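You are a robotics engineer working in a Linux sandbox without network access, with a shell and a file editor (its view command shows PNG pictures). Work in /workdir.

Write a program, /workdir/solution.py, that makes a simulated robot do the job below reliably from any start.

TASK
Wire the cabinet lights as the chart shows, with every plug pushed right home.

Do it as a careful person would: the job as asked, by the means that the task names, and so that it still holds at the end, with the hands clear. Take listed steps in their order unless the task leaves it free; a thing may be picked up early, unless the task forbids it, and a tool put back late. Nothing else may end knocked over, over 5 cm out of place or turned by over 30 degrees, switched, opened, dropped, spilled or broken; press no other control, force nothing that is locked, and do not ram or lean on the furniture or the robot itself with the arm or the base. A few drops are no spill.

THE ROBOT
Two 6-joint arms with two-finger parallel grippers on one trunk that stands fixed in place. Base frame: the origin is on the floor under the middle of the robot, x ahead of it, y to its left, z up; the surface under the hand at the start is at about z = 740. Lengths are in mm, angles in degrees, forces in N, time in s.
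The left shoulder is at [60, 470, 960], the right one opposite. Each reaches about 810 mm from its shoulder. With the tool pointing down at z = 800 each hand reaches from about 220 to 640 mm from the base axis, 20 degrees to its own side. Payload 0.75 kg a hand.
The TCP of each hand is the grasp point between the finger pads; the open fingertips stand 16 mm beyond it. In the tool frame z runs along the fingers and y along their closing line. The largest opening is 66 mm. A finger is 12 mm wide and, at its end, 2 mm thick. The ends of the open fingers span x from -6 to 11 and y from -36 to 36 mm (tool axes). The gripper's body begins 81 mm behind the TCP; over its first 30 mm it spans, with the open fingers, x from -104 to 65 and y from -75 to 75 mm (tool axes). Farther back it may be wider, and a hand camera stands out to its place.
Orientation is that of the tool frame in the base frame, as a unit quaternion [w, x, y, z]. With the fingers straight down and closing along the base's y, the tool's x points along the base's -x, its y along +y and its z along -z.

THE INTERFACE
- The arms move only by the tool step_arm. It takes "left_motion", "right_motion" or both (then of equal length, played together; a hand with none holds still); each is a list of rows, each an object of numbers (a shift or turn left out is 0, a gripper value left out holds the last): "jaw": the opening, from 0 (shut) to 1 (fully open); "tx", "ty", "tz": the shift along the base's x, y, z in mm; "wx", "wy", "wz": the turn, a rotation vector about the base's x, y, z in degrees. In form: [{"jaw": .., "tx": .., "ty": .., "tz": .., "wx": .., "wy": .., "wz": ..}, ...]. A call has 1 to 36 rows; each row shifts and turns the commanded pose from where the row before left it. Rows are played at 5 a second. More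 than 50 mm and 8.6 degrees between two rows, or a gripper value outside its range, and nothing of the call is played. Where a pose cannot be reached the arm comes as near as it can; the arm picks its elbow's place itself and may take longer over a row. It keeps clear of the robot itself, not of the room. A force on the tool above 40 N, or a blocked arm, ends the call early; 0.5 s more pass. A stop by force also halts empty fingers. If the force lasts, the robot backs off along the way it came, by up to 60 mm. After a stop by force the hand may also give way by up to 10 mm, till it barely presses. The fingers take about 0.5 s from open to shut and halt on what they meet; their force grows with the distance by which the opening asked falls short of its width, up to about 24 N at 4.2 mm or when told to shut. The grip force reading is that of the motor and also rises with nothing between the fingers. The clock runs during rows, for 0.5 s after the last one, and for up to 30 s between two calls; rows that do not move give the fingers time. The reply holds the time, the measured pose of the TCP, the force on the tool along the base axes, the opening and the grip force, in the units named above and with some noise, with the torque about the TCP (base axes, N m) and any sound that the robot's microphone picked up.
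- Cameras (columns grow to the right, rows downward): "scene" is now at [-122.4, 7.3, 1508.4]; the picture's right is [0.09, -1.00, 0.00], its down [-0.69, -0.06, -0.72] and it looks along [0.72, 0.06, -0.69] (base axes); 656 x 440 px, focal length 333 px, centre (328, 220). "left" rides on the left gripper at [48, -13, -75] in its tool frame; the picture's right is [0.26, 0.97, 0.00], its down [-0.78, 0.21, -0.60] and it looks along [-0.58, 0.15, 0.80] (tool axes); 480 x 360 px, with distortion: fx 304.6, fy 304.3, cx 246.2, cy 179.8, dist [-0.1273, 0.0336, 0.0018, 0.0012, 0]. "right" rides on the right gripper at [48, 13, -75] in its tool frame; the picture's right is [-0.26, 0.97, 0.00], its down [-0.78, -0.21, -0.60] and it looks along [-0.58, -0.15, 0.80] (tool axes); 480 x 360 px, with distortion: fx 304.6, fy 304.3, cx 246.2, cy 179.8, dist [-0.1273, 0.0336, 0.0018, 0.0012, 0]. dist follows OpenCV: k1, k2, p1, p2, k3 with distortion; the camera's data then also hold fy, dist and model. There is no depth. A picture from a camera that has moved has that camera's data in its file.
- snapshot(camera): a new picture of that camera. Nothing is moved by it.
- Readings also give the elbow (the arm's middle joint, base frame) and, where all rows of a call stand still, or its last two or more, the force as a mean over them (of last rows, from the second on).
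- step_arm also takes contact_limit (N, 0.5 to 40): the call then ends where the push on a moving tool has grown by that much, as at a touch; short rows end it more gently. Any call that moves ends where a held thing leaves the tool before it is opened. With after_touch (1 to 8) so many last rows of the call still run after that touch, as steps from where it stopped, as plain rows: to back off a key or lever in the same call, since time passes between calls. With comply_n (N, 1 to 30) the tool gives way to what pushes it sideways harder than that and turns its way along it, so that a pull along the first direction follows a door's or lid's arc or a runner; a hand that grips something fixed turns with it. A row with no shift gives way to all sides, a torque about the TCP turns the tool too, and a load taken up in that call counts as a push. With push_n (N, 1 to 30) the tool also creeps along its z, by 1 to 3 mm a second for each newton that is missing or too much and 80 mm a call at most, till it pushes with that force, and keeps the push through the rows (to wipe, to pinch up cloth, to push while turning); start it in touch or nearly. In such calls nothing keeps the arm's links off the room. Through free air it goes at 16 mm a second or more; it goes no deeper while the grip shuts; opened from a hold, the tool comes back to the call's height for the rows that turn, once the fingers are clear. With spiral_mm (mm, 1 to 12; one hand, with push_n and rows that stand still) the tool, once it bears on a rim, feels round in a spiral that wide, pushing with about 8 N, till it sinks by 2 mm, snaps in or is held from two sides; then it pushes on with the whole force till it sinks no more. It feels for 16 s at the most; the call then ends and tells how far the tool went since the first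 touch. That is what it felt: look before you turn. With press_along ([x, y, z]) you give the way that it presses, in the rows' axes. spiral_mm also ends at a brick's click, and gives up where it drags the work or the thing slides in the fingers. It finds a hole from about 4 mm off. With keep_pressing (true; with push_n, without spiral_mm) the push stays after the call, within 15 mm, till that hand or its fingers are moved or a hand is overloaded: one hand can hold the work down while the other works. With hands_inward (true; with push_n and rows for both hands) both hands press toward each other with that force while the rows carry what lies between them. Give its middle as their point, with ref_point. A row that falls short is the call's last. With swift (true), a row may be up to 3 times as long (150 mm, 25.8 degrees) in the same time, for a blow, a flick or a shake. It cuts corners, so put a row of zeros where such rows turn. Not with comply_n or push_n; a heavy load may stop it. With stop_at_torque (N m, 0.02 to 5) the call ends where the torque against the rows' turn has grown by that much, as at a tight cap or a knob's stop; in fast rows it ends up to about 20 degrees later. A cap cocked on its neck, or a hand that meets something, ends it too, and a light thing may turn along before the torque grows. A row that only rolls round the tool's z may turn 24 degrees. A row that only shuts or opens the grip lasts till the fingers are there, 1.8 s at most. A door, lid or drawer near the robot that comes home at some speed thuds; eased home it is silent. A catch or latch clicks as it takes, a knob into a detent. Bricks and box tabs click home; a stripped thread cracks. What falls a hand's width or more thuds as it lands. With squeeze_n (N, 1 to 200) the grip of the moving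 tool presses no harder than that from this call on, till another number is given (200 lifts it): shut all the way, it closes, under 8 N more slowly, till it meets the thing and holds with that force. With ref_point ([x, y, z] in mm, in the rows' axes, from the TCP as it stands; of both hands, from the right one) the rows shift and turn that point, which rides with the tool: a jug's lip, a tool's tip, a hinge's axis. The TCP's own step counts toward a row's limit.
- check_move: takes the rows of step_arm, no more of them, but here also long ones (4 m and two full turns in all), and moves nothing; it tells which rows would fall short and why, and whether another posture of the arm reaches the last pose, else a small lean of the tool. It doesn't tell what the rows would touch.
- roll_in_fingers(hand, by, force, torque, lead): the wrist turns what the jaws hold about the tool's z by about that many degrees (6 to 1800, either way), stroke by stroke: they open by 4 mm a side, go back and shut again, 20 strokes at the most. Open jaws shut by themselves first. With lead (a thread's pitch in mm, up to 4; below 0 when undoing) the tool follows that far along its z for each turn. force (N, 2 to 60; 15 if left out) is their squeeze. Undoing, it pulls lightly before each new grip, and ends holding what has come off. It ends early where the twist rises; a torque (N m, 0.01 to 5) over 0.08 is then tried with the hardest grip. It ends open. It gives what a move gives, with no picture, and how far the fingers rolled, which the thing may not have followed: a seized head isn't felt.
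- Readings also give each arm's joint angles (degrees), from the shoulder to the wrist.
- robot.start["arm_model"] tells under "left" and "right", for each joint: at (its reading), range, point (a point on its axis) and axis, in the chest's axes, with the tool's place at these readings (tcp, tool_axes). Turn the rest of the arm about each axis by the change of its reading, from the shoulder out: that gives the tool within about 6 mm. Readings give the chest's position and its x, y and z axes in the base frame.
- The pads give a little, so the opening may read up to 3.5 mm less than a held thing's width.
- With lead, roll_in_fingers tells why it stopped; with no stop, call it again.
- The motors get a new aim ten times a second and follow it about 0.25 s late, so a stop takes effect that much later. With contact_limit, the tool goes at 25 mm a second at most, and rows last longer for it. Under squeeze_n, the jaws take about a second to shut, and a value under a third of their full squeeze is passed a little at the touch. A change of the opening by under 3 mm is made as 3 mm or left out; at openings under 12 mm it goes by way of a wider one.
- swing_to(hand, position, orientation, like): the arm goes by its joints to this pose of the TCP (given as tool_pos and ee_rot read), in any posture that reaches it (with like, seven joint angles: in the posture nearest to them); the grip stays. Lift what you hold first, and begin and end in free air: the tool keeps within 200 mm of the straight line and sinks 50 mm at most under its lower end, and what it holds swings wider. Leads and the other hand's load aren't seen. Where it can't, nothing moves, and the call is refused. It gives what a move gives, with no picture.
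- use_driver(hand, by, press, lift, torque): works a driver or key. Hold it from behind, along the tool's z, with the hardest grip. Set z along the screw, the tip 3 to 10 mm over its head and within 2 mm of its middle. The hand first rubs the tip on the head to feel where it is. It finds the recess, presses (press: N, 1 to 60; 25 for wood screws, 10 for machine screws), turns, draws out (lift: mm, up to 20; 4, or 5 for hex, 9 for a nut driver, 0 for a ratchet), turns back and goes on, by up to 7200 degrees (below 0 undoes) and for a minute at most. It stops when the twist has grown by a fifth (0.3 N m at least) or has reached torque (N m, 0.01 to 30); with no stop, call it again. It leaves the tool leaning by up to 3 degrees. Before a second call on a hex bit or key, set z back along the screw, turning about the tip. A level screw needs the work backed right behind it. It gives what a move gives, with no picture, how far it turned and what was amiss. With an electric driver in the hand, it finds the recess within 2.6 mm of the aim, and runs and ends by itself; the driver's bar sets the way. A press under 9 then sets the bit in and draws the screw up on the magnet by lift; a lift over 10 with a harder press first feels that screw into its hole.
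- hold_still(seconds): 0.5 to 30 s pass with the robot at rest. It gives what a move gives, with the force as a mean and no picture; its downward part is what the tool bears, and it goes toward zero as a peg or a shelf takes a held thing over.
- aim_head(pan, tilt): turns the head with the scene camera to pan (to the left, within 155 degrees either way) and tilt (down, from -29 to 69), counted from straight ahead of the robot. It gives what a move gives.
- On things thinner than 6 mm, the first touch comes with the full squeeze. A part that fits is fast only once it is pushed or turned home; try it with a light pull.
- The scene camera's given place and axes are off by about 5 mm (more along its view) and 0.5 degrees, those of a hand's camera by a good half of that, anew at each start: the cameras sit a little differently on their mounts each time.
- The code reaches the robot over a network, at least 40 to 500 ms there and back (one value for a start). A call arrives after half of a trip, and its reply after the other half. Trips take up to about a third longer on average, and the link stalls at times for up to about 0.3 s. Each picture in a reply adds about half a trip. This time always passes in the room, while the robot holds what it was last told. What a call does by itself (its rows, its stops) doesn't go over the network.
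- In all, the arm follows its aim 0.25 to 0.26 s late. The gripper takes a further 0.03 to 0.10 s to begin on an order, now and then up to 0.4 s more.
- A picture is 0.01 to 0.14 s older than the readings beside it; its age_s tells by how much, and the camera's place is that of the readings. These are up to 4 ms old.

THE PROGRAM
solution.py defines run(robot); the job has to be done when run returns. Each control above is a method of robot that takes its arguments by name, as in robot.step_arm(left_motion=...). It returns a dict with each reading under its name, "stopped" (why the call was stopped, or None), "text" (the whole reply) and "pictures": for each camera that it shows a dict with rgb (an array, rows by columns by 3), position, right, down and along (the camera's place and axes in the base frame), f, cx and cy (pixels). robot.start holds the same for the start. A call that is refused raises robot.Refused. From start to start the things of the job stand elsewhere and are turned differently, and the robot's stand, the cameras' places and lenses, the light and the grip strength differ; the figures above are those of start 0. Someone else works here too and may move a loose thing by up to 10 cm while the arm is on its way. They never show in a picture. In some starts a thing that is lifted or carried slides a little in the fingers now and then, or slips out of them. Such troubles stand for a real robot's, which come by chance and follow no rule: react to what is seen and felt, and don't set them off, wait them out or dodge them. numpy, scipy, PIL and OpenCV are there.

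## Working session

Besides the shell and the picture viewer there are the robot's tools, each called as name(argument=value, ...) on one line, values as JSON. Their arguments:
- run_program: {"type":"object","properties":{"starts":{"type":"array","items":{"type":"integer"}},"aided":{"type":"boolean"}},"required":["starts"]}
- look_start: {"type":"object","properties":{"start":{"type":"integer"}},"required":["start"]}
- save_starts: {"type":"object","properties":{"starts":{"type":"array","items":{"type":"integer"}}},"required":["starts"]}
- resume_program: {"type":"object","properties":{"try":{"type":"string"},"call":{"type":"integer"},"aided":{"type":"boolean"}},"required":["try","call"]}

Start 0 reads:
time_s: 0.0
left_tool_pos: [375.8, 276.0, 992.0]
left_ee_rot: [-0.004, -0.001, 1.0, 0.003]
left_ft_force: [1.1, 0.1, -0.3]
left_moment: [0.0, 0.05, 0.01]
left_opening: 66.0
left_grasp_force: 0.1
left_joint angles: [31.6, 3.9, 0.0, 98.3, 0.0, 78.4, 31.6]
left_elbow: [128.0, 428.1, 1255.0]
right_tool_pos: [342.2, -89.5, 1005.9]
right_ee_rot: [-0.004, -0.002, 1.0, -0.005]
right_ft_force: [0.5, 1.0, 0.3]
right_moment: [-0.03, 0.0, -0.02]
right_opening: 66.0
right_grasp_force: 0.0
right_joint angles: [53.4, 24.0, 0.0, 66.8, 0.0, 90.0, 53.2]
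right_elbow: [164.9, -327.9, 1209.8]
chest position: [-0.2, 0.1, 960.1]
chest axes: [[1.0, 0.0004, 0.0], [-0.0004, 1.0, 0.0], [0.0, 0.0, 1.0]]
head pan, tilt: [5.0, 43.7]
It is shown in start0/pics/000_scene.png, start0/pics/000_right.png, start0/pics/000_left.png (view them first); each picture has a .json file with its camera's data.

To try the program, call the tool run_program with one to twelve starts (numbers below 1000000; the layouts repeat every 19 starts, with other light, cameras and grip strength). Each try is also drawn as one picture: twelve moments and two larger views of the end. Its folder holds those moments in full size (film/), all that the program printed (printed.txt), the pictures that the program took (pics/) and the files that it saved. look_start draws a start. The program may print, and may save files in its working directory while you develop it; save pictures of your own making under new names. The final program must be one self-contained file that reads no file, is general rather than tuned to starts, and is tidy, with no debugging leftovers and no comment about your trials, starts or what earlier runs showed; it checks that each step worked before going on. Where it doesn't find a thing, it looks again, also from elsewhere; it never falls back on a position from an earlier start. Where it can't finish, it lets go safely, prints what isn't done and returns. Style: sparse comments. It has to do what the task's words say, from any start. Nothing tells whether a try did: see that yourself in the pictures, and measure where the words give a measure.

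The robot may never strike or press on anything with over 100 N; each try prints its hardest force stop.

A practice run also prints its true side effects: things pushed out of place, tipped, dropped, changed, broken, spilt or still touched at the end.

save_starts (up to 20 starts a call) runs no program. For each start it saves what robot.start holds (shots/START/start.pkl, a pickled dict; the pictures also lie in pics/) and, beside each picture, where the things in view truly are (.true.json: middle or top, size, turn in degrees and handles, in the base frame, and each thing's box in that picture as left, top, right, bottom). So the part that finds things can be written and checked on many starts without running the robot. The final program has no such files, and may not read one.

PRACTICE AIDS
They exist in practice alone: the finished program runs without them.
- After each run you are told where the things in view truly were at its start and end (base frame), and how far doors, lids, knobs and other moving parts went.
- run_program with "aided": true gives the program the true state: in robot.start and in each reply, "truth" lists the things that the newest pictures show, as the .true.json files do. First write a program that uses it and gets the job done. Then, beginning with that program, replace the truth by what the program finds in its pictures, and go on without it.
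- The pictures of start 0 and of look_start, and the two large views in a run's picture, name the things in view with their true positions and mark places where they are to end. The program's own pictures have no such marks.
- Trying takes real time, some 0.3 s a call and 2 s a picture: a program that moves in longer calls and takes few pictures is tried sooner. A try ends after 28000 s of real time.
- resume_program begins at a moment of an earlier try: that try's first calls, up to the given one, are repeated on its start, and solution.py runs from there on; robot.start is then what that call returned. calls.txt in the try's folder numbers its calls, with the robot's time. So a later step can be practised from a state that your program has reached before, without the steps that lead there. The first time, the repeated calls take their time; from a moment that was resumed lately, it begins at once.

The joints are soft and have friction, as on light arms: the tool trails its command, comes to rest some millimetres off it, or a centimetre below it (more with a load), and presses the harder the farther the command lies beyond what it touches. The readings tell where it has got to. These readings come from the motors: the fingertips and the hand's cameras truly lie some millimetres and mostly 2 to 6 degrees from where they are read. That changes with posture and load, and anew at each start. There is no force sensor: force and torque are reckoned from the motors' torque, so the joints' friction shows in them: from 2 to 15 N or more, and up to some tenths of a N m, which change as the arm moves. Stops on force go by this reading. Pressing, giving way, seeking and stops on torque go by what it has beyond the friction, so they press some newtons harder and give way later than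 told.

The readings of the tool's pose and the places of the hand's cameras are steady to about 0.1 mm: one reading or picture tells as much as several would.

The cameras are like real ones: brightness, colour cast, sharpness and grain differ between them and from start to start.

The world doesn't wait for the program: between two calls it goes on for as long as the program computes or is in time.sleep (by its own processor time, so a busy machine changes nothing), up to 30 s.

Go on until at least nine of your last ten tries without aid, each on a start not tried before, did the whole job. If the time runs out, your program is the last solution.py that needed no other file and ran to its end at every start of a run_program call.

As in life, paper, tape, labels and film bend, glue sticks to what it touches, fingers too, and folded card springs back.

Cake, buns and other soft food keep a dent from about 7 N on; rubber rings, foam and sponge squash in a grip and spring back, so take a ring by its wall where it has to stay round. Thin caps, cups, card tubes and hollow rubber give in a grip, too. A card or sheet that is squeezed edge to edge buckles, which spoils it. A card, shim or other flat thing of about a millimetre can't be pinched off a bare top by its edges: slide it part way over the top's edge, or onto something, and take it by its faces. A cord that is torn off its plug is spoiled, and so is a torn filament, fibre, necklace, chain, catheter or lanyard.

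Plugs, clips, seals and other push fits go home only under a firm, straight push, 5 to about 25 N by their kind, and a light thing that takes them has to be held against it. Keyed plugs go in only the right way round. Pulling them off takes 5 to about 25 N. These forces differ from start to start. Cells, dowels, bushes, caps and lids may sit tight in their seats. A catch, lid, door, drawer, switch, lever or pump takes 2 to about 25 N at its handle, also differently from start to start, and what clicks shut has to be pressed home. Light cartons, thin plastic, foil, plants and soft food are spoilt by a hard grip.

```bash
cd /workdir; ls -laR . | head -50; cat start0/pics/*.json; nproc; free -g; python3 -c "import numpy, scipy, cv2, PIL, sys; print(sys.version, numpy.__version__, scipy.__version__, cv2.__version__, PIL.__version__)"; pip list 2>/dev/null
```

```text
.:
total 16
drwxr-xr-x  4 agent agent 4096 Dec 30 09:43 .
drwxr-xr-x 22 root  root  4096 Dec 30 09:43 ..
drwxr-xr-x  2 agent agent 4096 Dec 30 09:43 pics
drwxr-xr-x  3 agent agent 4096 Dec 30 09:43 start0

./pics:
total 8
drwxr-xr-x 2 agent agent 4096 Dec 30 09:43 .
drwxr-xr-x 4 agent agent 4096 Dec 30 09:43 ..

./start0:
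total 12
drwxr-xr-x 3 agent agent 4096 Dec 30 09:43 .
drwxr-xr-x 4 agent agent 4096 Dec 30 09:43 ..
drwxr-xr-x 2 agent agent 4096 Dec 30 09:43 pics

./start0/pics:
total 940
drwxr-xr-x 2 agent agent   4096 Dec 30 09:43 .
drwxr-xr-x 3 agent agent   4096 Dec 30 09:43 ..
-rw-r--r-- 1 agent agent    270 Jan  1  1970 000_left.json
-rw-r--r-- 1 agent agent 250434 Jan  1  1970 000_left.png
-rw-r--r-- 1 agent agent    275 Jan  1  1970 000_right.json
-rw-r--r-- 1 agent agent 260853 Jan  1  1970 000_right.png
-rw-r--r-- 1 agent agent    194 Jan  1  1970 000_scene.json
-rw-r--r-- 1 agent agent 425049 Jan  1  1970 000_scene.png
{"position": [327.4, 262.4, 1066.5], "right": [-0.2581, 0.966, 0.0088], "down": [0.7791, 0.2027, 0.5933], "along": [0.5713, 0.16, -0.805], "f": 304.6, "cx": 246.2, "cy": 179.8, "fy": 304.3, "dist": [-0.1273, 0.0336, 0.0018, 0.0012, 0], "model": "radial", "age_s": 0.069}{"position": [294.8, -75.9, 1080.8], "right": [0.2514, 0.9678, -0.0117], "down": [0.7808, -0.1958, 0.5934], "along": [0.572, -0.1583, -0.8048], "f": 304.6, "cx": 246.2, "cy": 179.8, "fy": 304.3, "dist": [-0.1273, 0.0336, 0.0018, 0.0012, 0], "model": "radial", "age_s": 0.094}{"position": [-122.4, 7.3, 1508.4], "right": [0.0871, -0.9962, 0.0], "down": [-0.6883, -0.0602, -0.7229], "along": [0.7202, 0.063, -0.6909], "f": 333.3, "cx": 328.0, "cy": 220.0, "age_s": 0.097}2
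               total        used        free      shared  buff/cache   available
Mem:               3           0           3           0           0           3
Swap:              0           0           0
3.13.15 (main, Aug  5 2026, 12:25:43) [GCC 15.3.0] 2.3.5 1.16.1 4.12.0 12.3.0
```

View /workdir/start0/pics/000_scene.png

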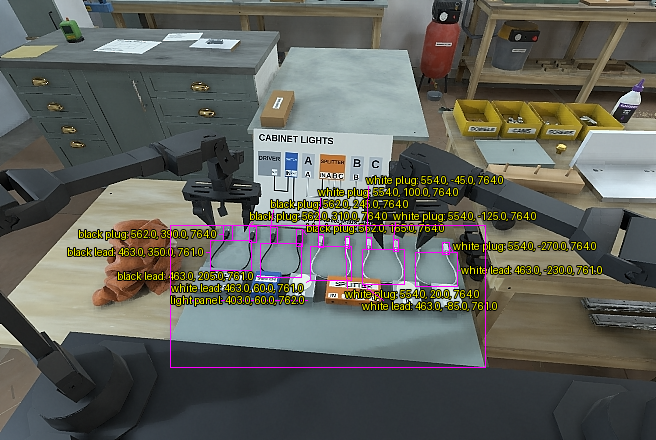

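View /workdir/start0/pics/000_right.png

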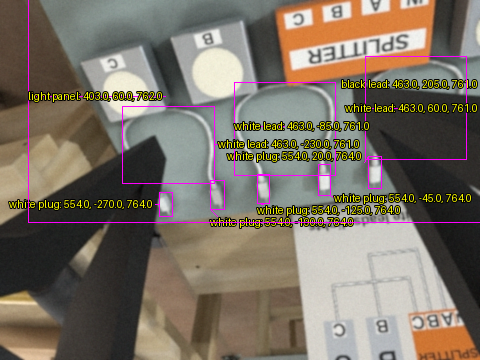

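View /workdir/start0/pics/000_left.png

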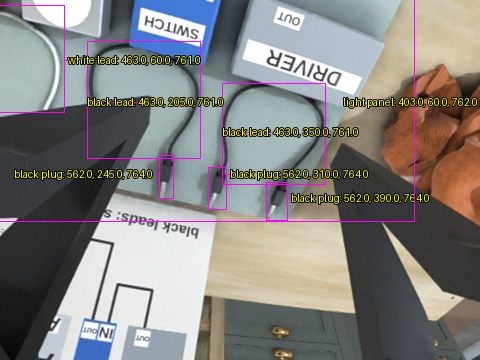

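save_starts(starts=[0,1,2,3,4,5,6,7,8,9,10,11,12,13,14,15,16,17,18])

```text
shots/0: start.pkl, pics/000_scene.true.json, pics/000_right.true.json, pics/000_left.true.json
shots/1: start.pkl, pics/000_scene.true.json, pics/000_right.true.json, pics/000_left.true.json
shots/2: start.pkl, pics/000_scene.true.json, pics/000_right.true.json, pics/000_left.true.json
shots/3: start.pkl, pics/000_scene.true.json, pics/000_right.true.json, pics/000_left.true.json
shots/4: start.pkl, pics/000_scene.true.json, pics/000_right.true.json, pics/000_left.true.json
shots/5: start.pkl, pics/000_scene.true.json, pics/000_right.true.json, pics/000_left.true.json
shots/6: start.pkl, pics/000_scene.true.json, pics/000_right.true.json, pics/000_left.true.json
shots/7: start.pkl, pics/000_scene.true.json, pics/000_right.true.json, pics/000_left.true.json
shots/8: start.pkl, pics/000_scene.true.json, pics/000_right.true.json, pics/000_left.true.json
shots/9: start.pkl, pics/000_scene.true.json, pics/000_right.true.json, pics/000_left.true.json
shots/10: start.pkl, pics/000_scene.true.json, pics/000_right.true.json, pics/000_left.true.json
shots/11: start.pkl, pics/000_scene.true.json, pics/000_right.true.json, pics/000_left.true.json
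shots/12: start.pkl, pics/000_scene.true.json, pics/000_right.true.json, pics/000_left.true.json
shots/13: start.pkl, pics/000_scene.true.json, pics/000_right.true.json, pics/000_left.true.json
shots/14: start.pkl, pics/000_scene.true.json, pics/000_right.true.json, pics/000_left.true.json
shots/15: start.pkl, pics/000_scene.true.json, pics/000_right.true.json, pics/000_left.true.json
shots/16: start.pkl, pics/000_scene.true.json, pics/000_right.true.json, pics/000_left.true.json
shots/17: start.pkl, pics/000_scene.true.json, pics/000_right.true.json, pics/000_left.true.json
shots/18: start.pkl, pics/000_scene.true.json, pics/000_right.true.json, pics/000_left.true.json
```

```bash
cd /workdir; ls -R shots/0; cat shots/0/pics/000_scene.true.json; python3 -c "
import pickle
s=pickle.load(open('shots/0/start.pkl','rb'))
for k,v in s.items():
    if k=='pictures':
        for c,p in v.items(): print(c,{a:(b if a!='rgb' else b.shape) for a,b in p.items()})
    else: print(repr(k),v)
"
```

```text
shots/0:
pics
start.pkl

shots/0/pics:
000_left.json
000_left.png
000_left.true.json
000_right.json
000_right.png
000_right.true.json
000_scene.json
000_scene.png
000_scene.true.json
{"time_s": 0.0, "things": [{"name": "black lead", "centre": [463.0, 350.0, 761.0], "corners": [[435.0, 399.0, 760.0], [431.0, 305.0, 760.0], [531.0, 310.0, 764.0], [531.0, 390.0, 764.0]], "top_z": 765.0, "box": [210, 240, 251, 270]}, {"name": "black plug", "centre": [562.0, 390.0, 764.0], "size": [13.0, 13.0, 66.0], "yaw": -90.0, "tilt": 90, "foot_top_z": [758.0, 771.0], "box": [223, 225, 232, 240]}, {"name": "black plug", "centre": [562.0, 310.0, 764.0], "size": [13.0, 13.0, 66.0], "yaw": -90.0, "tilt": 90, "foot_top_z": [758.0, 771.0], "box": [249, 226, 256, 242]}, {"name": "black lead", "centre": [463.0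, 205.0, 761.0], "corners": [[435.0, 254.0, 760.0], [431.0, 160.0, 760.0], [531.0, 165.0, 764.0], [531.0, 245.0, 764.0]], "top_z": 765.0, "box": [260, 243, 301, 277]}, {"name": "black plug", "centre": [562.0, 245.0, 764.0], "size": [13.0, 13.0, 66.0], "yaw": -90.0, "tilt": 90, "foot_top_z": [758.0, 771.0], "box": [270, 227, 277, 243]}, {"name": "black plug", "centre": [562.0, 165.0, 764.0], "size": [13.0, 13.0, 66.0], "yaw": -90.0, "tilt": 90, "foot_top_z": [758.0, 771.0], "box": [296, 229, 302, 246]}, {"name": "white lead", "centre": [463.0, 60.0, 761.0], "corners": [[435.0, 109.0, 760.0], [431.0, 15.0, 760.0], [531.0, 20.0, 764.0], [531.0, 100.0, 764.0]], "top_z": 765.0, "box": [310, 246, 351, 280]}, {"name": "white plug", "centre": [554.0, 100.0, 764.0], "size": [13.0, 13.0, 50.0], "yaw": -90.0, "tilt": 90, "foot_top_z": [758.0, 771.0], "box": [318, 234, 323, 247]}, {"name": "white plug", "centre": [554.0, 20.0, 764.0], "size": [13.0, 13.0, 50.0], "yaw": -90.0, "tilt": 90, "foot_top_z": [758.0, 771.0], "box": [345, 236, 349, 248]}, {"name": "white lead", "centre": [463.0, -85.0, 761.0], "corners": [[435.0, -36.0, 760.0], [432.0, -130.0, 760.0], [531.0, -125.0, 764.0], [531.0, -45.0, 764.0]], "top_z": 765.0, "box": [362, 249, 404, 284]}, {"name": "white plug", "centre": [554.0, -45.0, 764.0], "size": [13.0, 13.0, 50.0], "yaw": -90.0, "tilt": 90, "foot_top_z": [758.0, 771.0], "box": [366, 237, 371, 249]}, {"name": "white plug", "centre": [554.0, -125.0, 764.0], "size": [13.0, 13.0, 50.0], "yaw": -90.0, "tilt": 90, "foot_top_z": [758.0, 771.0], "box": [393, 239, 398, 251]}, {"name": "white lead", "centre": [463.0, -230.0, 761.0], "corners": [[435.0, -181.0, 760.0], [432.0, -275.0, 760.0], [531.0, -270.0, 764.0], [531.0, -190.0, 764.0]], "top_z": 765.0, "box": [415, 252,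 457, 286]}, {"name": "white plug", "centre": [554.0, -190.0, 764.0], "size": [13.0, 13.0, 50.0], "yaw": -90.0, "tilt": 90, "foot_top_z": [758.0, 771.0]}, {"name": "white plug", "centre": [554.0, -270.0, 764.0], "size": [13.0, 13.0, 50.0], "yaw": -90.0, "tilt": 90, "foot_top_z": [758.0, 771.0], "box": [442, 242, 449, 254]}, {"name": "light panel", "centre": [403.0, 60.0, 762.0], "size": [724.0, 395.0, 44.0], "yaw": -90.0, "tilt": 0, "foot_top_z": [740.0, 784.0], "box": [170, 225, 485, 367]}]}'stopped' None
'text' time_s: 0.0
left_tool_pos: [375.8, 276.0, 992.0]
left_ee_rot: [-0.004, -0.001, 1.0, 0.003]
left_ft_force: [1.1, 0.1, -0.3]
left_moment: [0.0, 0.05, 0.01]
left_opening: 66.0
left_grasp_force: 0.1
left_joint angles: [31.6, 3.9, 0.0, 98.3, 0.0, 78.4, 31.6]
left_elbow: [128.0, 428.1, 1255.0]
right_tool_pos: [342.2, -89.5, 1005.9]
right_ee_rot: [-0.004, -0.002, 1.0, -0.005]
right_ft_force: [0.5, 1.0, 0.3]
right_moment: [-0.03, 0.0, -0.02]
right_opening: 66.0
right_grasp_force: 0.0
right_joint angles: [53.4, 24.0, 0.0, 66.8, 0.0, 90.0, 53.2]
right_elbow: [164.9, -327.9, 1209.8]
chest position: [-0.2, 0.1, 960.1]
chest axes: [[1.0, 0.0004, 0.0], [-0.0004, 1.0, 0.0], [0.0, 0.0, 1.0]]
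head pan, tilt: [5.0, 43.7]
'time_s' 0.0
'left_tool_pos' [375.8, 276.0, 992.0]
'left_ee_rot' [-0.004, -0.001, 1.0, 0.003]
'left_ft_force' [1.1, 0.1, -0.3]
'left_moment' [0.0, 0.05, 0.01]
'left_opening' 66.0
'left_grasp_force' 0.1
'left_joint angles' [31.6, 3.9, 0.0, 98.3, 0.0, 78.4, 31.6]
'left_elbow' [128.0, 428.1, 1255.0]
'right_tool_pos' [342.2, -89.5, 1005.9]
'right_ee_rot' [-0.004, -0.002, 1.0, -0.005]
'right_ft_force' [0.5, 1.0, 0.3]
'right_moment' [-0.03, 0.0, -0.02]
'right_opening' 66.0
'right_grasp_force' 0.0
'right_joint angles' [53.4, 24.0, 0.0, 66.8, 0.0, 90.0, 53.2]
'right_elbow' [164.9, -327.9, 1209.8]
'chest position' [-0.2, 0.1, 960.1]
'chest axes' [[1.0, 0.0004, 0.0], [-0.0004, 1.0, 0.0], [0.0, 0.0, 1.0]]
'head pan, tilt' [5.0, 43.7]
scene {'position': array([-122.4,    7.3, 1508.4]), 'right': array([ 0.0871, -0.9962,  0.    ]), 'down': array([-0.6883, -0.0602, -0.7229]), 'along': array([ 0.7202,  0.063 , -0.6909]), 'f': 333.3, 'cx': 328.0, 'cy': 220.0, 'age_s': 0.097, 'rgb': (440, 656, 3)}
right {'position': array([ 294.8,  -75.9, 1080.8]), 'right': array([ 0.2514,  0.9678, -0.0117]), 'down': array([ 0.7808, -0.1958,  0.5934]), 'along': array([ 0.572 , -0.1583, -0.8048]), 'f': 304.6, 'cx': 246.2, 'cy': 179.8, 'fy': 304.3, 'dist': array([-0.1273,  0.0336,  0.0018,  0.0012,  0.    ]), 'model': 'radial', 'age_s': 0.094, 'rgb': (360, 480, 3)}
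left {'position': array([ 327.4,  262.4, 1066.5]), 'right': array([-0.2581,  0.966 ,  0.0088]), 'down': array([0.7791, 0.2027, 0.5933]), 'along': array([ 0.5713,  0.16  , -0.805 ]), 'f': 304.6, 'cx': 246.2, 'cy': 179.8, 'fy': 304.3, 'dist': array([-0.1273,  0.0336,  0.0018,  0.0012,  0.    ]), 'model': 'radial', 'age_s': 0.069, 'rgb': (360, 480, 3)}
'arm_model' {'left': {'at': [31.63, 3.9, 0.0, 98.35, -0.05, 78.37, 31.62], 'range': [[-175.0, 175.0], [-104.0, 70.0], [0.0, 0.0], [2.0, 178.0], [-175.0, 175.0], [-105.0, 126.0], [-175.0, 175.0]], 'point': [[60.0, 470.0, -48.0], [60.0, 470.0, 0.0], [60.0, 470.0, 0.0], [128.0, 428.1, 295.3], [294.4, 325.7, 252.8], [377.6, 274.4, 231.6], [376.7, 275.1, 126.9]], 'axis': [[0.0, 0.0, -1.0], [0.5244, 0.8515, 0.0], [0.0, 0.0, 0.0], [0.5244, 0.8515, 0.0], [-0.8321, 0.5124, 0.2122], [0.5245, 0.8514, 0.0008], [0.0088, -0.0064, 0.9999]], 'slides': [False, False, False, False, False, False, False], 'tcp': [375.9, 275.7, 31.9], 'tool_axes': [[-1.0, -0.0005, 0.008], [-0.0005, 1.0, 0.0064], [-0.008, 0.0064, -0.9999]]}, 'right': {'at': [53.41, 24.0, 0.0, 66.81, 0.05, 90.04, 53.22], 'range': [[-175.0, 175.0], [-104.0, 70.0], [0.0, 0.0], [2.0, 178.0], [-175.0, 175.0], [-105.0, 126.0], [-175.0, 175.0]], 'point': [[60.0, -470.0, -48.1], [60.0, -470.0, 0.0], [60.0, -470.0, 0.0], [165.2, -328.4, 249.8], [284.4, -167.8, 247.0], [344.0, -87.5, 245.6], [343.0, -88.7, 140.9]], 'axis': [[0.0, 0.0, 1.0], [-0.8029, 0.5961, 0.0], [0.0, 0.0, 0.0], [-0.8029, 0.5961, 0.0], [0.5961, 0.8028, -0.0141], [-0.8029, 0.5961, 0.0008], [-0.0095, -0.0113, -0.9999]], 'slides': [False, False, False, False, False, False, False], 'tcp': [342.2, -89.8, 45.9], 'tool_axes': [[-1.0, -0.0024, 0.0087], [-0.0025, 0.9999, -0.0113], [-0.0087, -0.0113, -0.9999]]}}
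```

```bash
cd /workdir; mkdir -p v; python3 -c "
import cv2, numpy as np
ims=[cv2.imread(f'shots/{i}/pics/000_scene.png') for i in range(19)]
for k in range(0,19,6):
    sub=ims[k:k+6]
    while len(sub)<6: sub.append(np.zeros_like(ims[0]))
    cv2.imwrite(f'v/scenes{k}.png',np.vstack([np.hstack(sub[0:2]),np.hstack(sub[2:4]),np.hstack(sub[4:6])]))
cv2.imwrite('v/s0.png',cv2.resize(ims[0][110:380,150:510],None,fx=4,fy=4,interpolation=cv2.INTER_CUBIC))
"
```

```text
(no output)
```

View /workdir/v/s0.png

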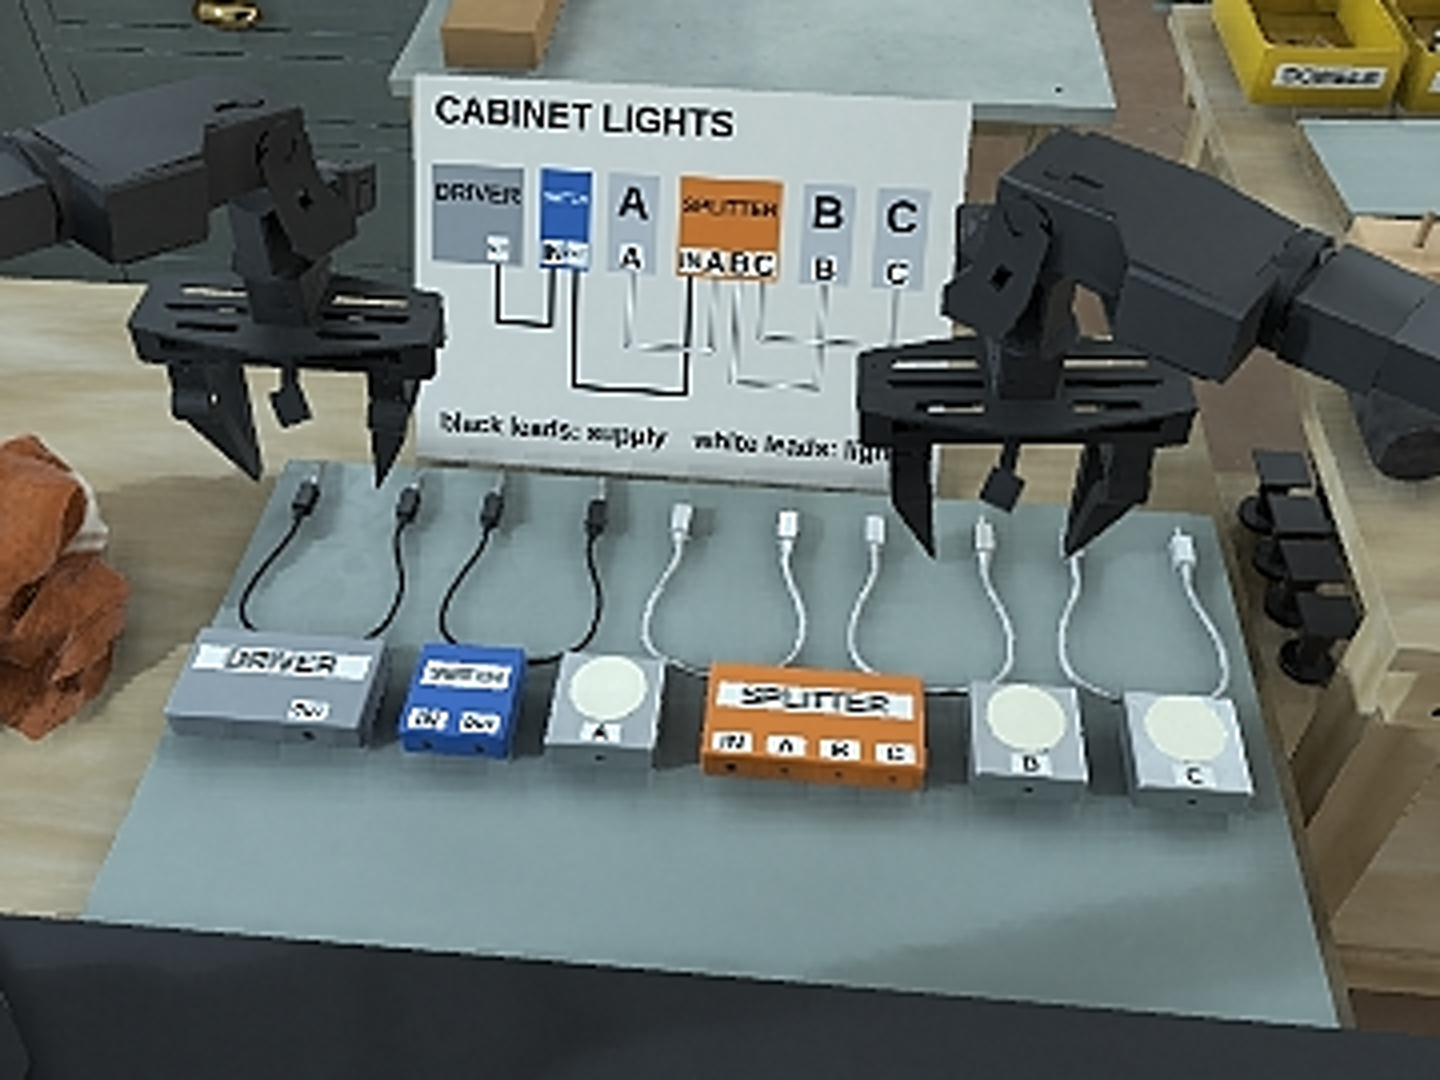

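View /workdir/v/scenes0.png

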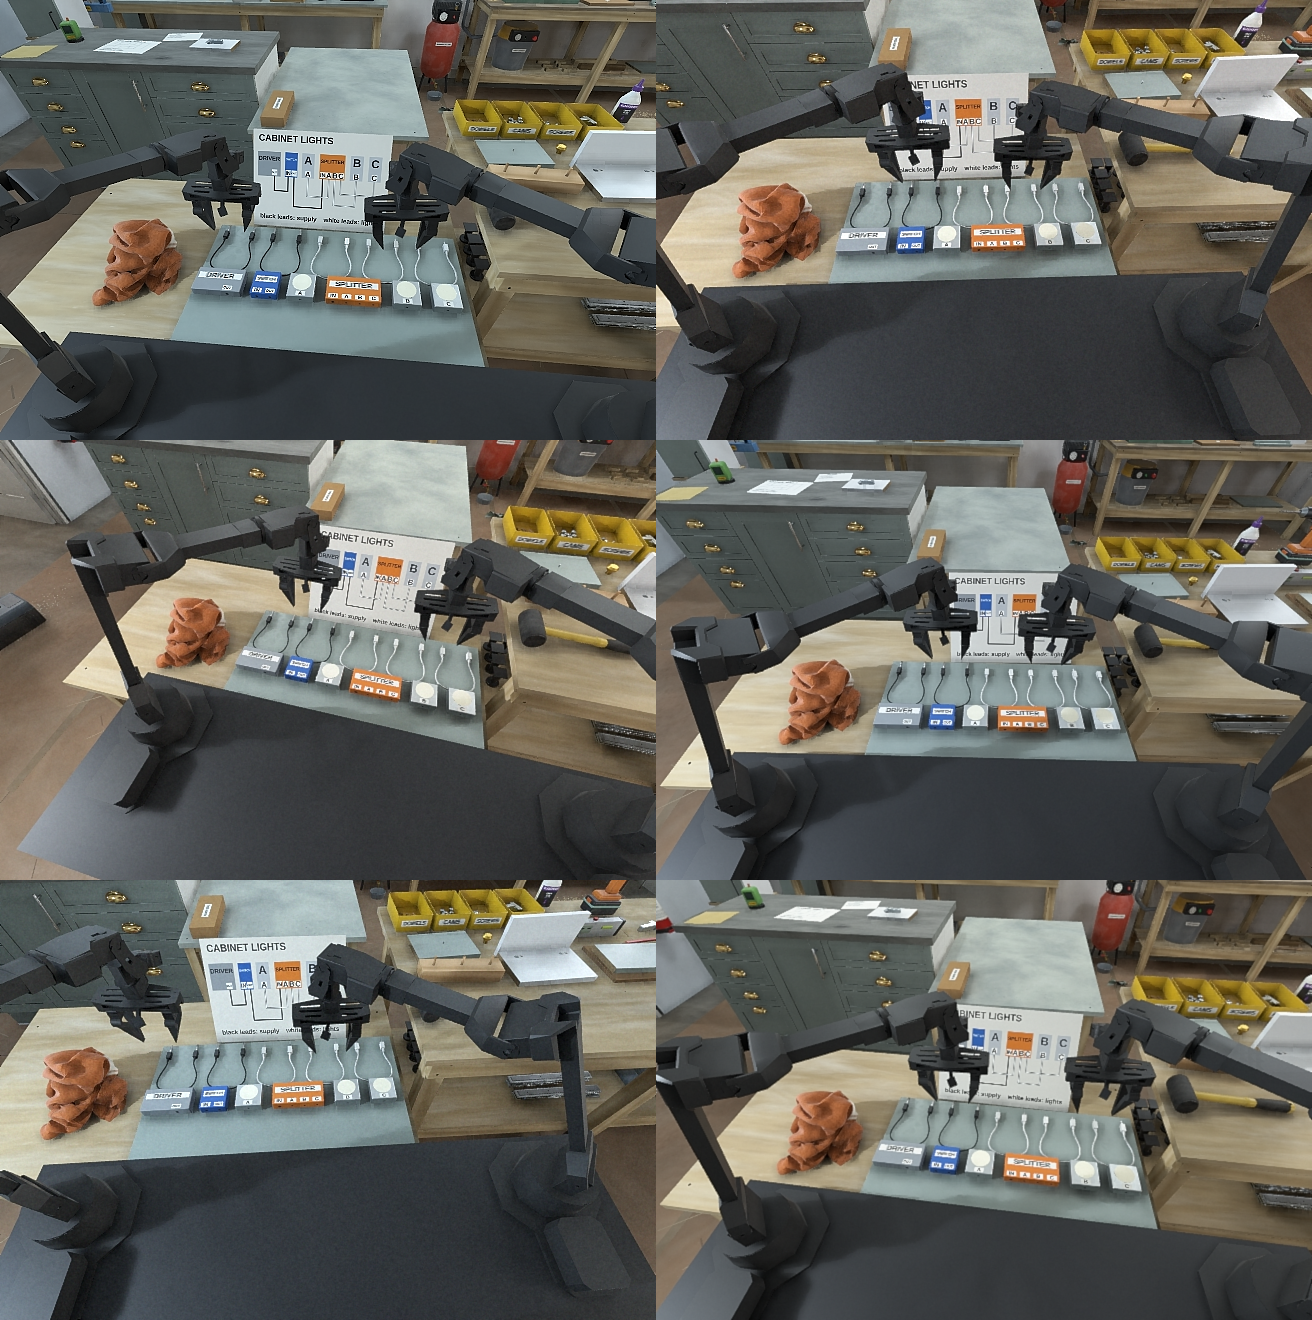

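View /workdir/v/scenes6.png

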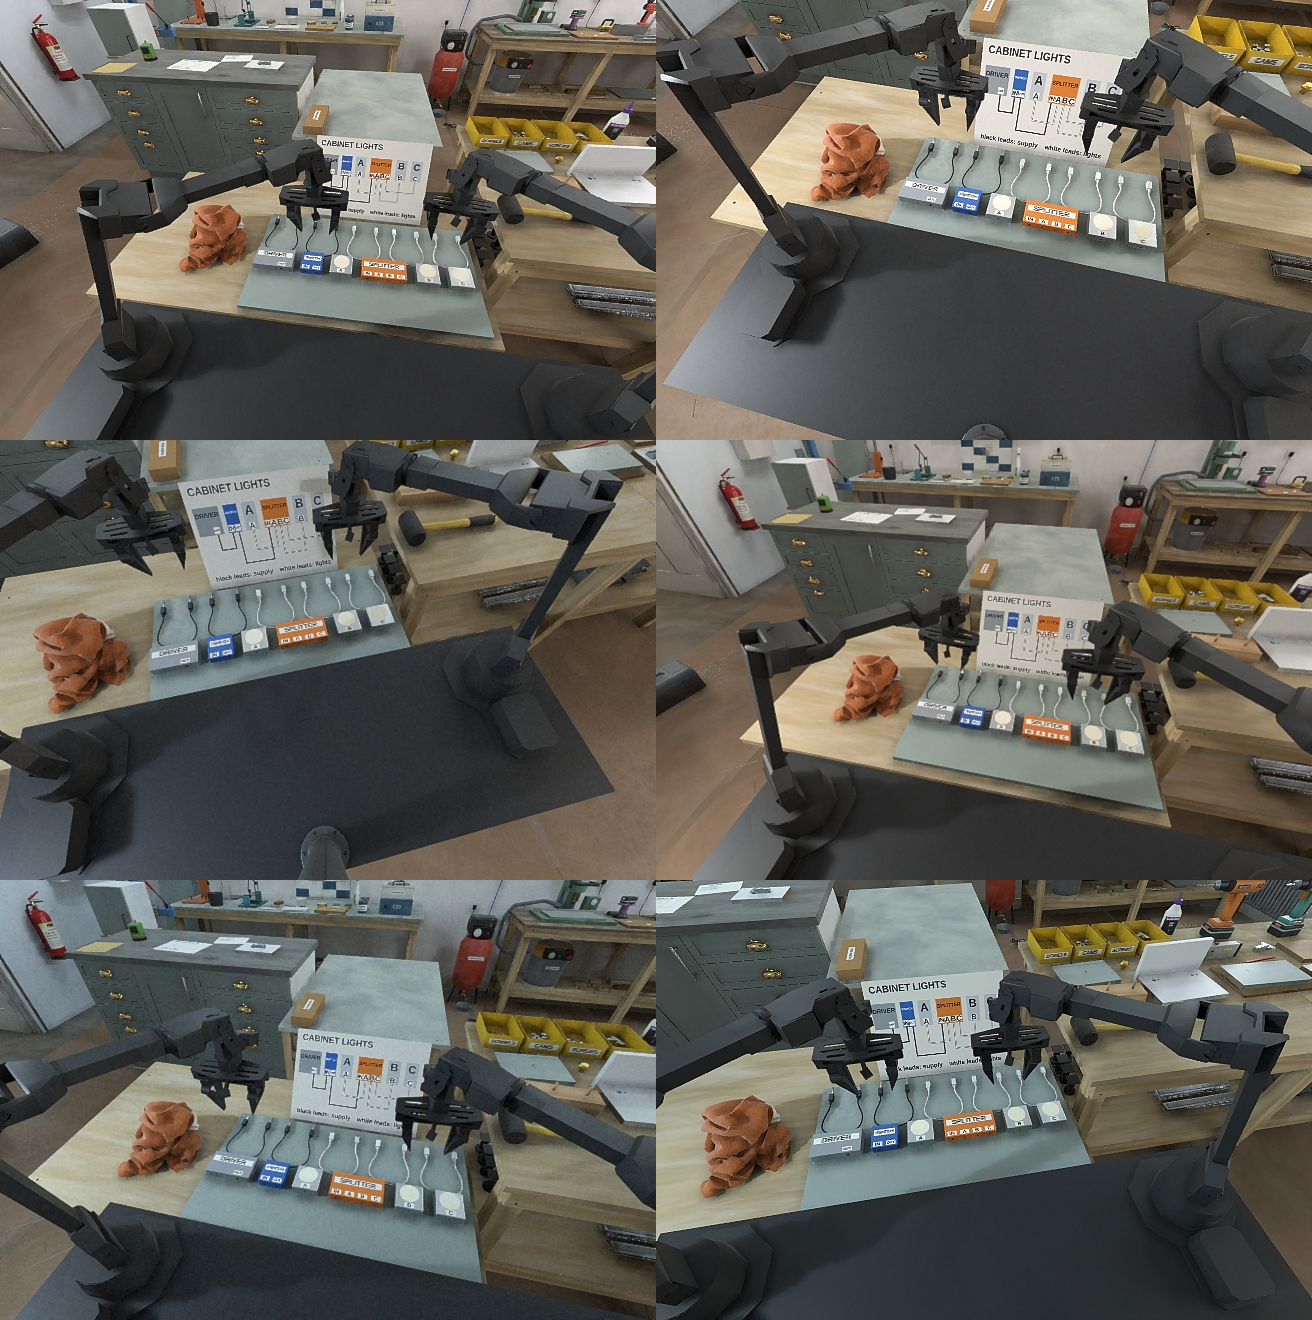

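View /workdir/v/scenes12.png

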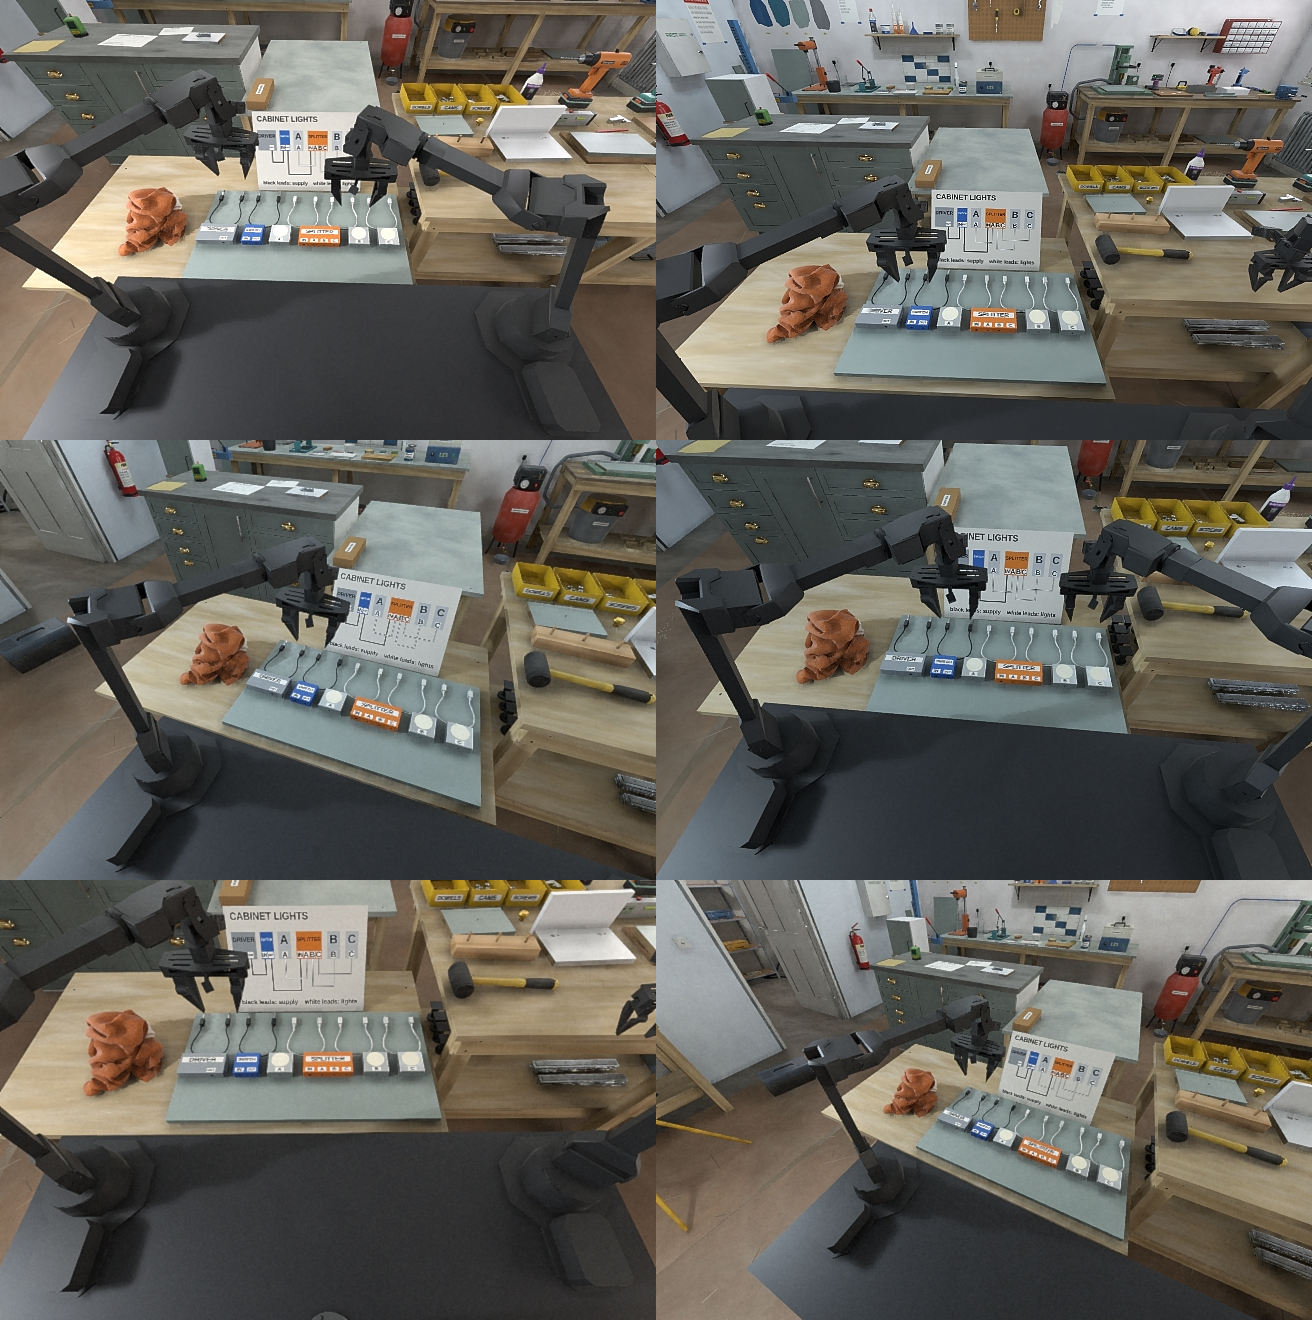

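```bash
cd /workdir; python3 -c "
import json,pickle
for i in range(19):
    t=json.load(open(f'shots/{i}/pics/000_scene.true.json'))['things']
    s=pickle.load(open(f'shots/{i}/start.pkl','rb'))
    p=[x for x in t if x['name']=='light panel'][0]
    print(i,p['centre'],p['size'],p['yaw'],p['foot_top_z'], s['left_tool_pos'],s['right_tool_pos'],s['chest position'],s['head pan, tilt'], s['pictures']['scene']['f'], s['pictures']['left']['f'], set(x['name'] for x in t)-{'light panel','black lead','white lead','black plug','white plug'})
    print('    ',[(x['name'][0],x['centre'][:2],x['yaw']) for x in t if 'plug' in x['name']])
"
```

```text
0 [403.0, 60.0, 762.0] [724.0, 395.0, 44.0] -90.0 [740.0, 784.0] [375.8, 276.0, 992.0] [342.2, -89.5, 1005.9] [-0.2, 0.1, 960.1] [5.0, 43.7] 333.3 304.6 set()
     [('b', [562.0, 390.0], -90.0), ('b', [562.0, 310.0], -90.0), ('b', [562.0, 245.0], -90.0), ('b', [562.0, 165.0], -90.0), ('w', [554.0, 100.0], -90.0), ('w', [554.0, 20.0], -90.0), ('w', [554.0, -45.0], -90.0), ('w', [554.0, -125.0], -90.0), ('w', [554.0, -190.0], -90.0), ('w', [554.0, -270.0], -90.0)]
1 [353.0, 10.0, 762.0] [724.0, 395.0, 44.0] -90.0 [740.0, 784.0] [333.8, 117.7, 1012.9] [336.2, -110.5, 978.2] [-0.0, -0.2, 960.1] [-2.0, 54.2] 316.4 304.6 set()
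     [('b', [512.0, 340.0], -90.0), ('b', [512.0, 260.0], -90.0), ('b', [512.0, 195.0], -90.0), ('b', [512.0, 115.0], -90.0), ('w', [504.0, 50.0], -90.0), ('w', [504.0, -30.0], -90.0), ('w', [504.0, -95.0], -90.0), ('w', [504.0, -175.0], -90.0), ('w', [504.0, -240.0], -90.0), ('w', [504.0, -320.0], -90.0)]
2 [353.0, 60.0, 762.0] [724.0, 395.0, 44.0] -90.0 [740.0, 784.0] [371.3, 191.2, 1000.2] [333.6, -117.7, 1006.6] [-0.1, 0.1, 960.0] [14.0, 53.8] 291.3 304.6 set()
     [('b', [512.0, 390.0], -90.0), ('b', [512.0, 310.0], -90.0), ('b', [512.0, 245.0], -90.0), ('b', [512.0, 165.0], -90.0), ('w', [504.0, 100.0], -90.0), ('w', [504.0, 20.0], -90.0), ('w', [504.0, -45.0], -90.0), ('w', [504.0, -125.0], -90.0), ('w', [504.0, -190.0], -90.0), ('w', [504.0, -270.0], -90.0)]
3 [353.0, -40.0, 762.0] [724.0, 395.0, 44.0] -90.0 [740.0, 784.0] [340.3, 98.3, 1027.9] [325.7, -139.1, 1033.5] [-0.1, 0.0, 960.0] [1.0, 47.5] 295.4 304.6 set()
     [('b', [512.0, 290.0], -90.0), ('b', [512.0, 210.0], -90.0), ('b', [512.0, 145.0], -90.0), ('b', [512.0, 65.0], -90.0), ('w', [504.0, 0.0], -90.0), ('w', [504.0, -80.0], -90.0), ('w', [504.0, -145.0], -90.0), ('w', [504.0, -225.0], -90.0), ('w', [504.0, -290.0], -90.0), ('w', [504.0, -370.0], -90.0)]
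4 [403.0, 110.0, 762.0] [724.0, 395.0, 44.0] -90.0 [740.0, 784.0] [370.4, 319.5, 1019.9] [350.6, -46.5, 989.0] [-0.0, 0.0, 960.0] [-3.5, 55.6] 314.2 304.6 set()
     [('b', [562.0, 440.0], -90.0), ('b', [562.0, 360.0], -90.0), ('b', [562.0, 295.0], -90.0), ('b', [562.0, 215.0], -90.0), ('w', [554.0, 150.0], -90.0), ('w', [554.0, 70.0], -90.0), ('w', [554.0, 5.0], -90.0), ('w', [554.0, -75.0], -90.0), ('w', [554.0, -140.0], -90.0), ('w', [554.0, -220.0], -90.0)]
5 [353.0, 10.0, 762.0] [724.0, 395.0, 44.0] -90.0 [740.0, 784.0] [326.9, 136.4, 1027.1] [320.3, -151.3, 1036.7] [0.0, -0.1, 960.0] [7.3, 46.1] 315.7 304.6 set()
     [('b', [512.0, 340.0], -90.0), ('b', [512.0, 260.0], -90.0), ('b', [512.0, 195.0], -90.0), ('b', [512.0, 115.0], -90.0), ('w', [504.0, 50.0], -90.0), ('w', [504.0, -30.0], -90.0), ('w', [504.0, -95.0], -90.0), ('w', [504.0, -175.0], -90.0), ('w', [504.0, -240.0], -90.0), ('w', [504.0, -320.0], -90.0)]
6 [443.0, -27.0, 762.0] [724.0, 395.0, 44.0] -90.0 [740.0, 784.0] [338.0, 106.8, 1025.3] [364.6, -204.8, 1012.4] [0.0, 0.2, 960.1] [7.9, 44.5] 279.6 304.6 set()
     [('b', [601.0, 304.0], -90.0), ('b', [601.0, 224.0], -90.0), ('b', [601.0, 159.0], -90.0), ('b', [602.0, 79.0], -90.0), ('w', [594.0, 14.0], -90.0), ('w', [595.0, -66.0], -90.0), ('w', [595.0, -131.0], -90.0), ('w', [595.0, -211.0], -90.0), ('w', [596.0, -276.0], -90.0), ('w', [596.0, -356.0], -90.0)]
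7 [353.0, 10.0, 762.0] [724.0, 395.0, 44.0] -90.0 [740.0, 784.0] [364.5, 205.2, 1015.3] [333.4, -119.3, 1031.8] [0.2, -0.1, 960.0] [13.0, 59.5] 310.3 304.6 set()
     [('b', [512.0, 340.0], -90.0), ('b', [512.0, 260.0], -90.0), ('b', [512.0, 195.0], -90.0), ('b', [512.0, 115.0], -90.0), ('w', [504.0, 50.0], -90.0), ('w', [504.0, -30.0], -90.0), ('w', [504.0, -95.0], -90.0), ('w', [504.0, -175.0], -90.0), ('w', [504.0, -240.0], -90.0), ('w', [504.0, -320.0], -90.0)]
8 [353.0, 10.0, 762.0] [724.0, 395.0, 44.0] -90.0 [740.0, 784.0] [395.1, 213.5, 1025.6] [373.4, -188.9, 1003.7] [0.1, 0.1, 960.0] [-13.0, 62.6] 293.8 304.6 set()
     [('b', [512.0, 340.0], -90.0), ('b', [512.0, 260.0], -90.0), ('b', [512.0, 195.0], -90.0), ('b', [512.0, 115.0], -90.0), ('w', [504.0, 50.0], -90.0), ('w', [504.0, -30.0], -90.0), ('w', [504.0, -95.0], -90.0), ('w', [504.0, -175.0], -90.0), ('w', [504.0, -240.0], -90.0), ('w', [504.0, -320.0], -90.0)]
9 [453.0, 10.0, 762.0] [724.0, 395.0, 44.0] -90.0 [740.0, 784.0] [430.8, 237.1, 989.9] [334.5, -115.9, 1044.4] [0.1, -0.1, 959.9] [11.7, 41.8] 291.3 304.6 set()
     [('b', [612.0, 340.0], -90.0), ('b', [612.0, 260.0], -90.0), ('b', [612.0, 195.0], -90.0), ('b', [612.0, 115.0], -90.0), ('w', [604.0, 50.0], -90.0), ('w', [604.0, -30.0], -90.0), ('w', [604.0, -95.0], -90.0), ('w', [604.0, -175.0], -90.0), ('w', [604.0, -240.0], -90.0), ('w', [604.0, -320.0], -90.0)]
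10 [403.0, 110.0, 762.0] [724.0, 395.0, 44.0] -90.0 [740.0, 784.0] [347.3, 320.4, 1043.0] [342.8, -88.8, 1018.2] [0.1, 0.1, 960.0] [11.7, 41.5] 317.8 304.6 set()
     [('b', [562.0, 440.0], -90.0), ('b', [562.0, 360.0], -90.0), ('b', [562.0, 295.0], -90.0), ('b', [562.0, 215.0], -90.0), ('w', [554.0, 150.0], -90.0), ('w', [554.0, 70.0], -90.0), ('w', [554.0, 5.0], -90.0), ('w', [554.0, -75.0], -90.0), ('w', [554.0, -140.0], -90.0), ('w', [554.0, -220.0], -90.0)]
11 [403.0, 10.0, 762.0] [724.0, 395.0, 44.0] -90.0 [740.0, 784.0] [325.3, 140.3, 1035.9] [327.8, -133.9, 1008.1] [0.1, 0.1, 959.9] [-9.7, 51.0] 319.1 304.6 set()
     [('b', [562.0, 340.0], -90.0), ('b', [562.0, 260.0], -90.0), ('b', [562.0, 195.0], -90.0), ('b', [562.0, 115.0], -90.0), ('w', [554.0, 50.0], -90.0), ('w', [554.0, -30.0], -90.0), ('w', [554.0, -95.0], -90.0), ('w', [554.0, -175.0], -90.0), ('w', [554.0, -240.0], -90.0), ('w', [554.0, -320.0], -90.0)]
12 [403.0, 110.0, 762.0] [724.0, 395.0, 44.0] -90.0 [740.0, 784.0] [339.2, 245.9, 1088.0] [284.7, -54.3, 1056.7] [-0.0, -0.2, 960.0] [1.3, 51.4] 255.6 304.6 set()
     [('b', [562.0, 440.0], -90.0), ('b', [562.0, 360.0], -90.0), ('b', [562.0, 295.0], -90.0), ('b', [562.0, 215.0], -90.0), ('w', [554.0, 150.0], -90.0), ('w', [554.0, 70.0], -90.0), ('w', [554.0, 5.0], -90.0), ('w', [554.0, -75.0], -90.0), ('w', [554.0, -140.0], -90.0), ('w', [554.0, -220.0], -90.0)]Traceback (most recent call last):
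  File "<string>", line 6, in <module>
    p=[x for x in t if x['name']=='light panel'][0]
      ~~~~~~~~~~~~~~~~~~~~~~~~~~~~~~~~~~~~~~~~~~^^^
IndexError: list index out of range
```

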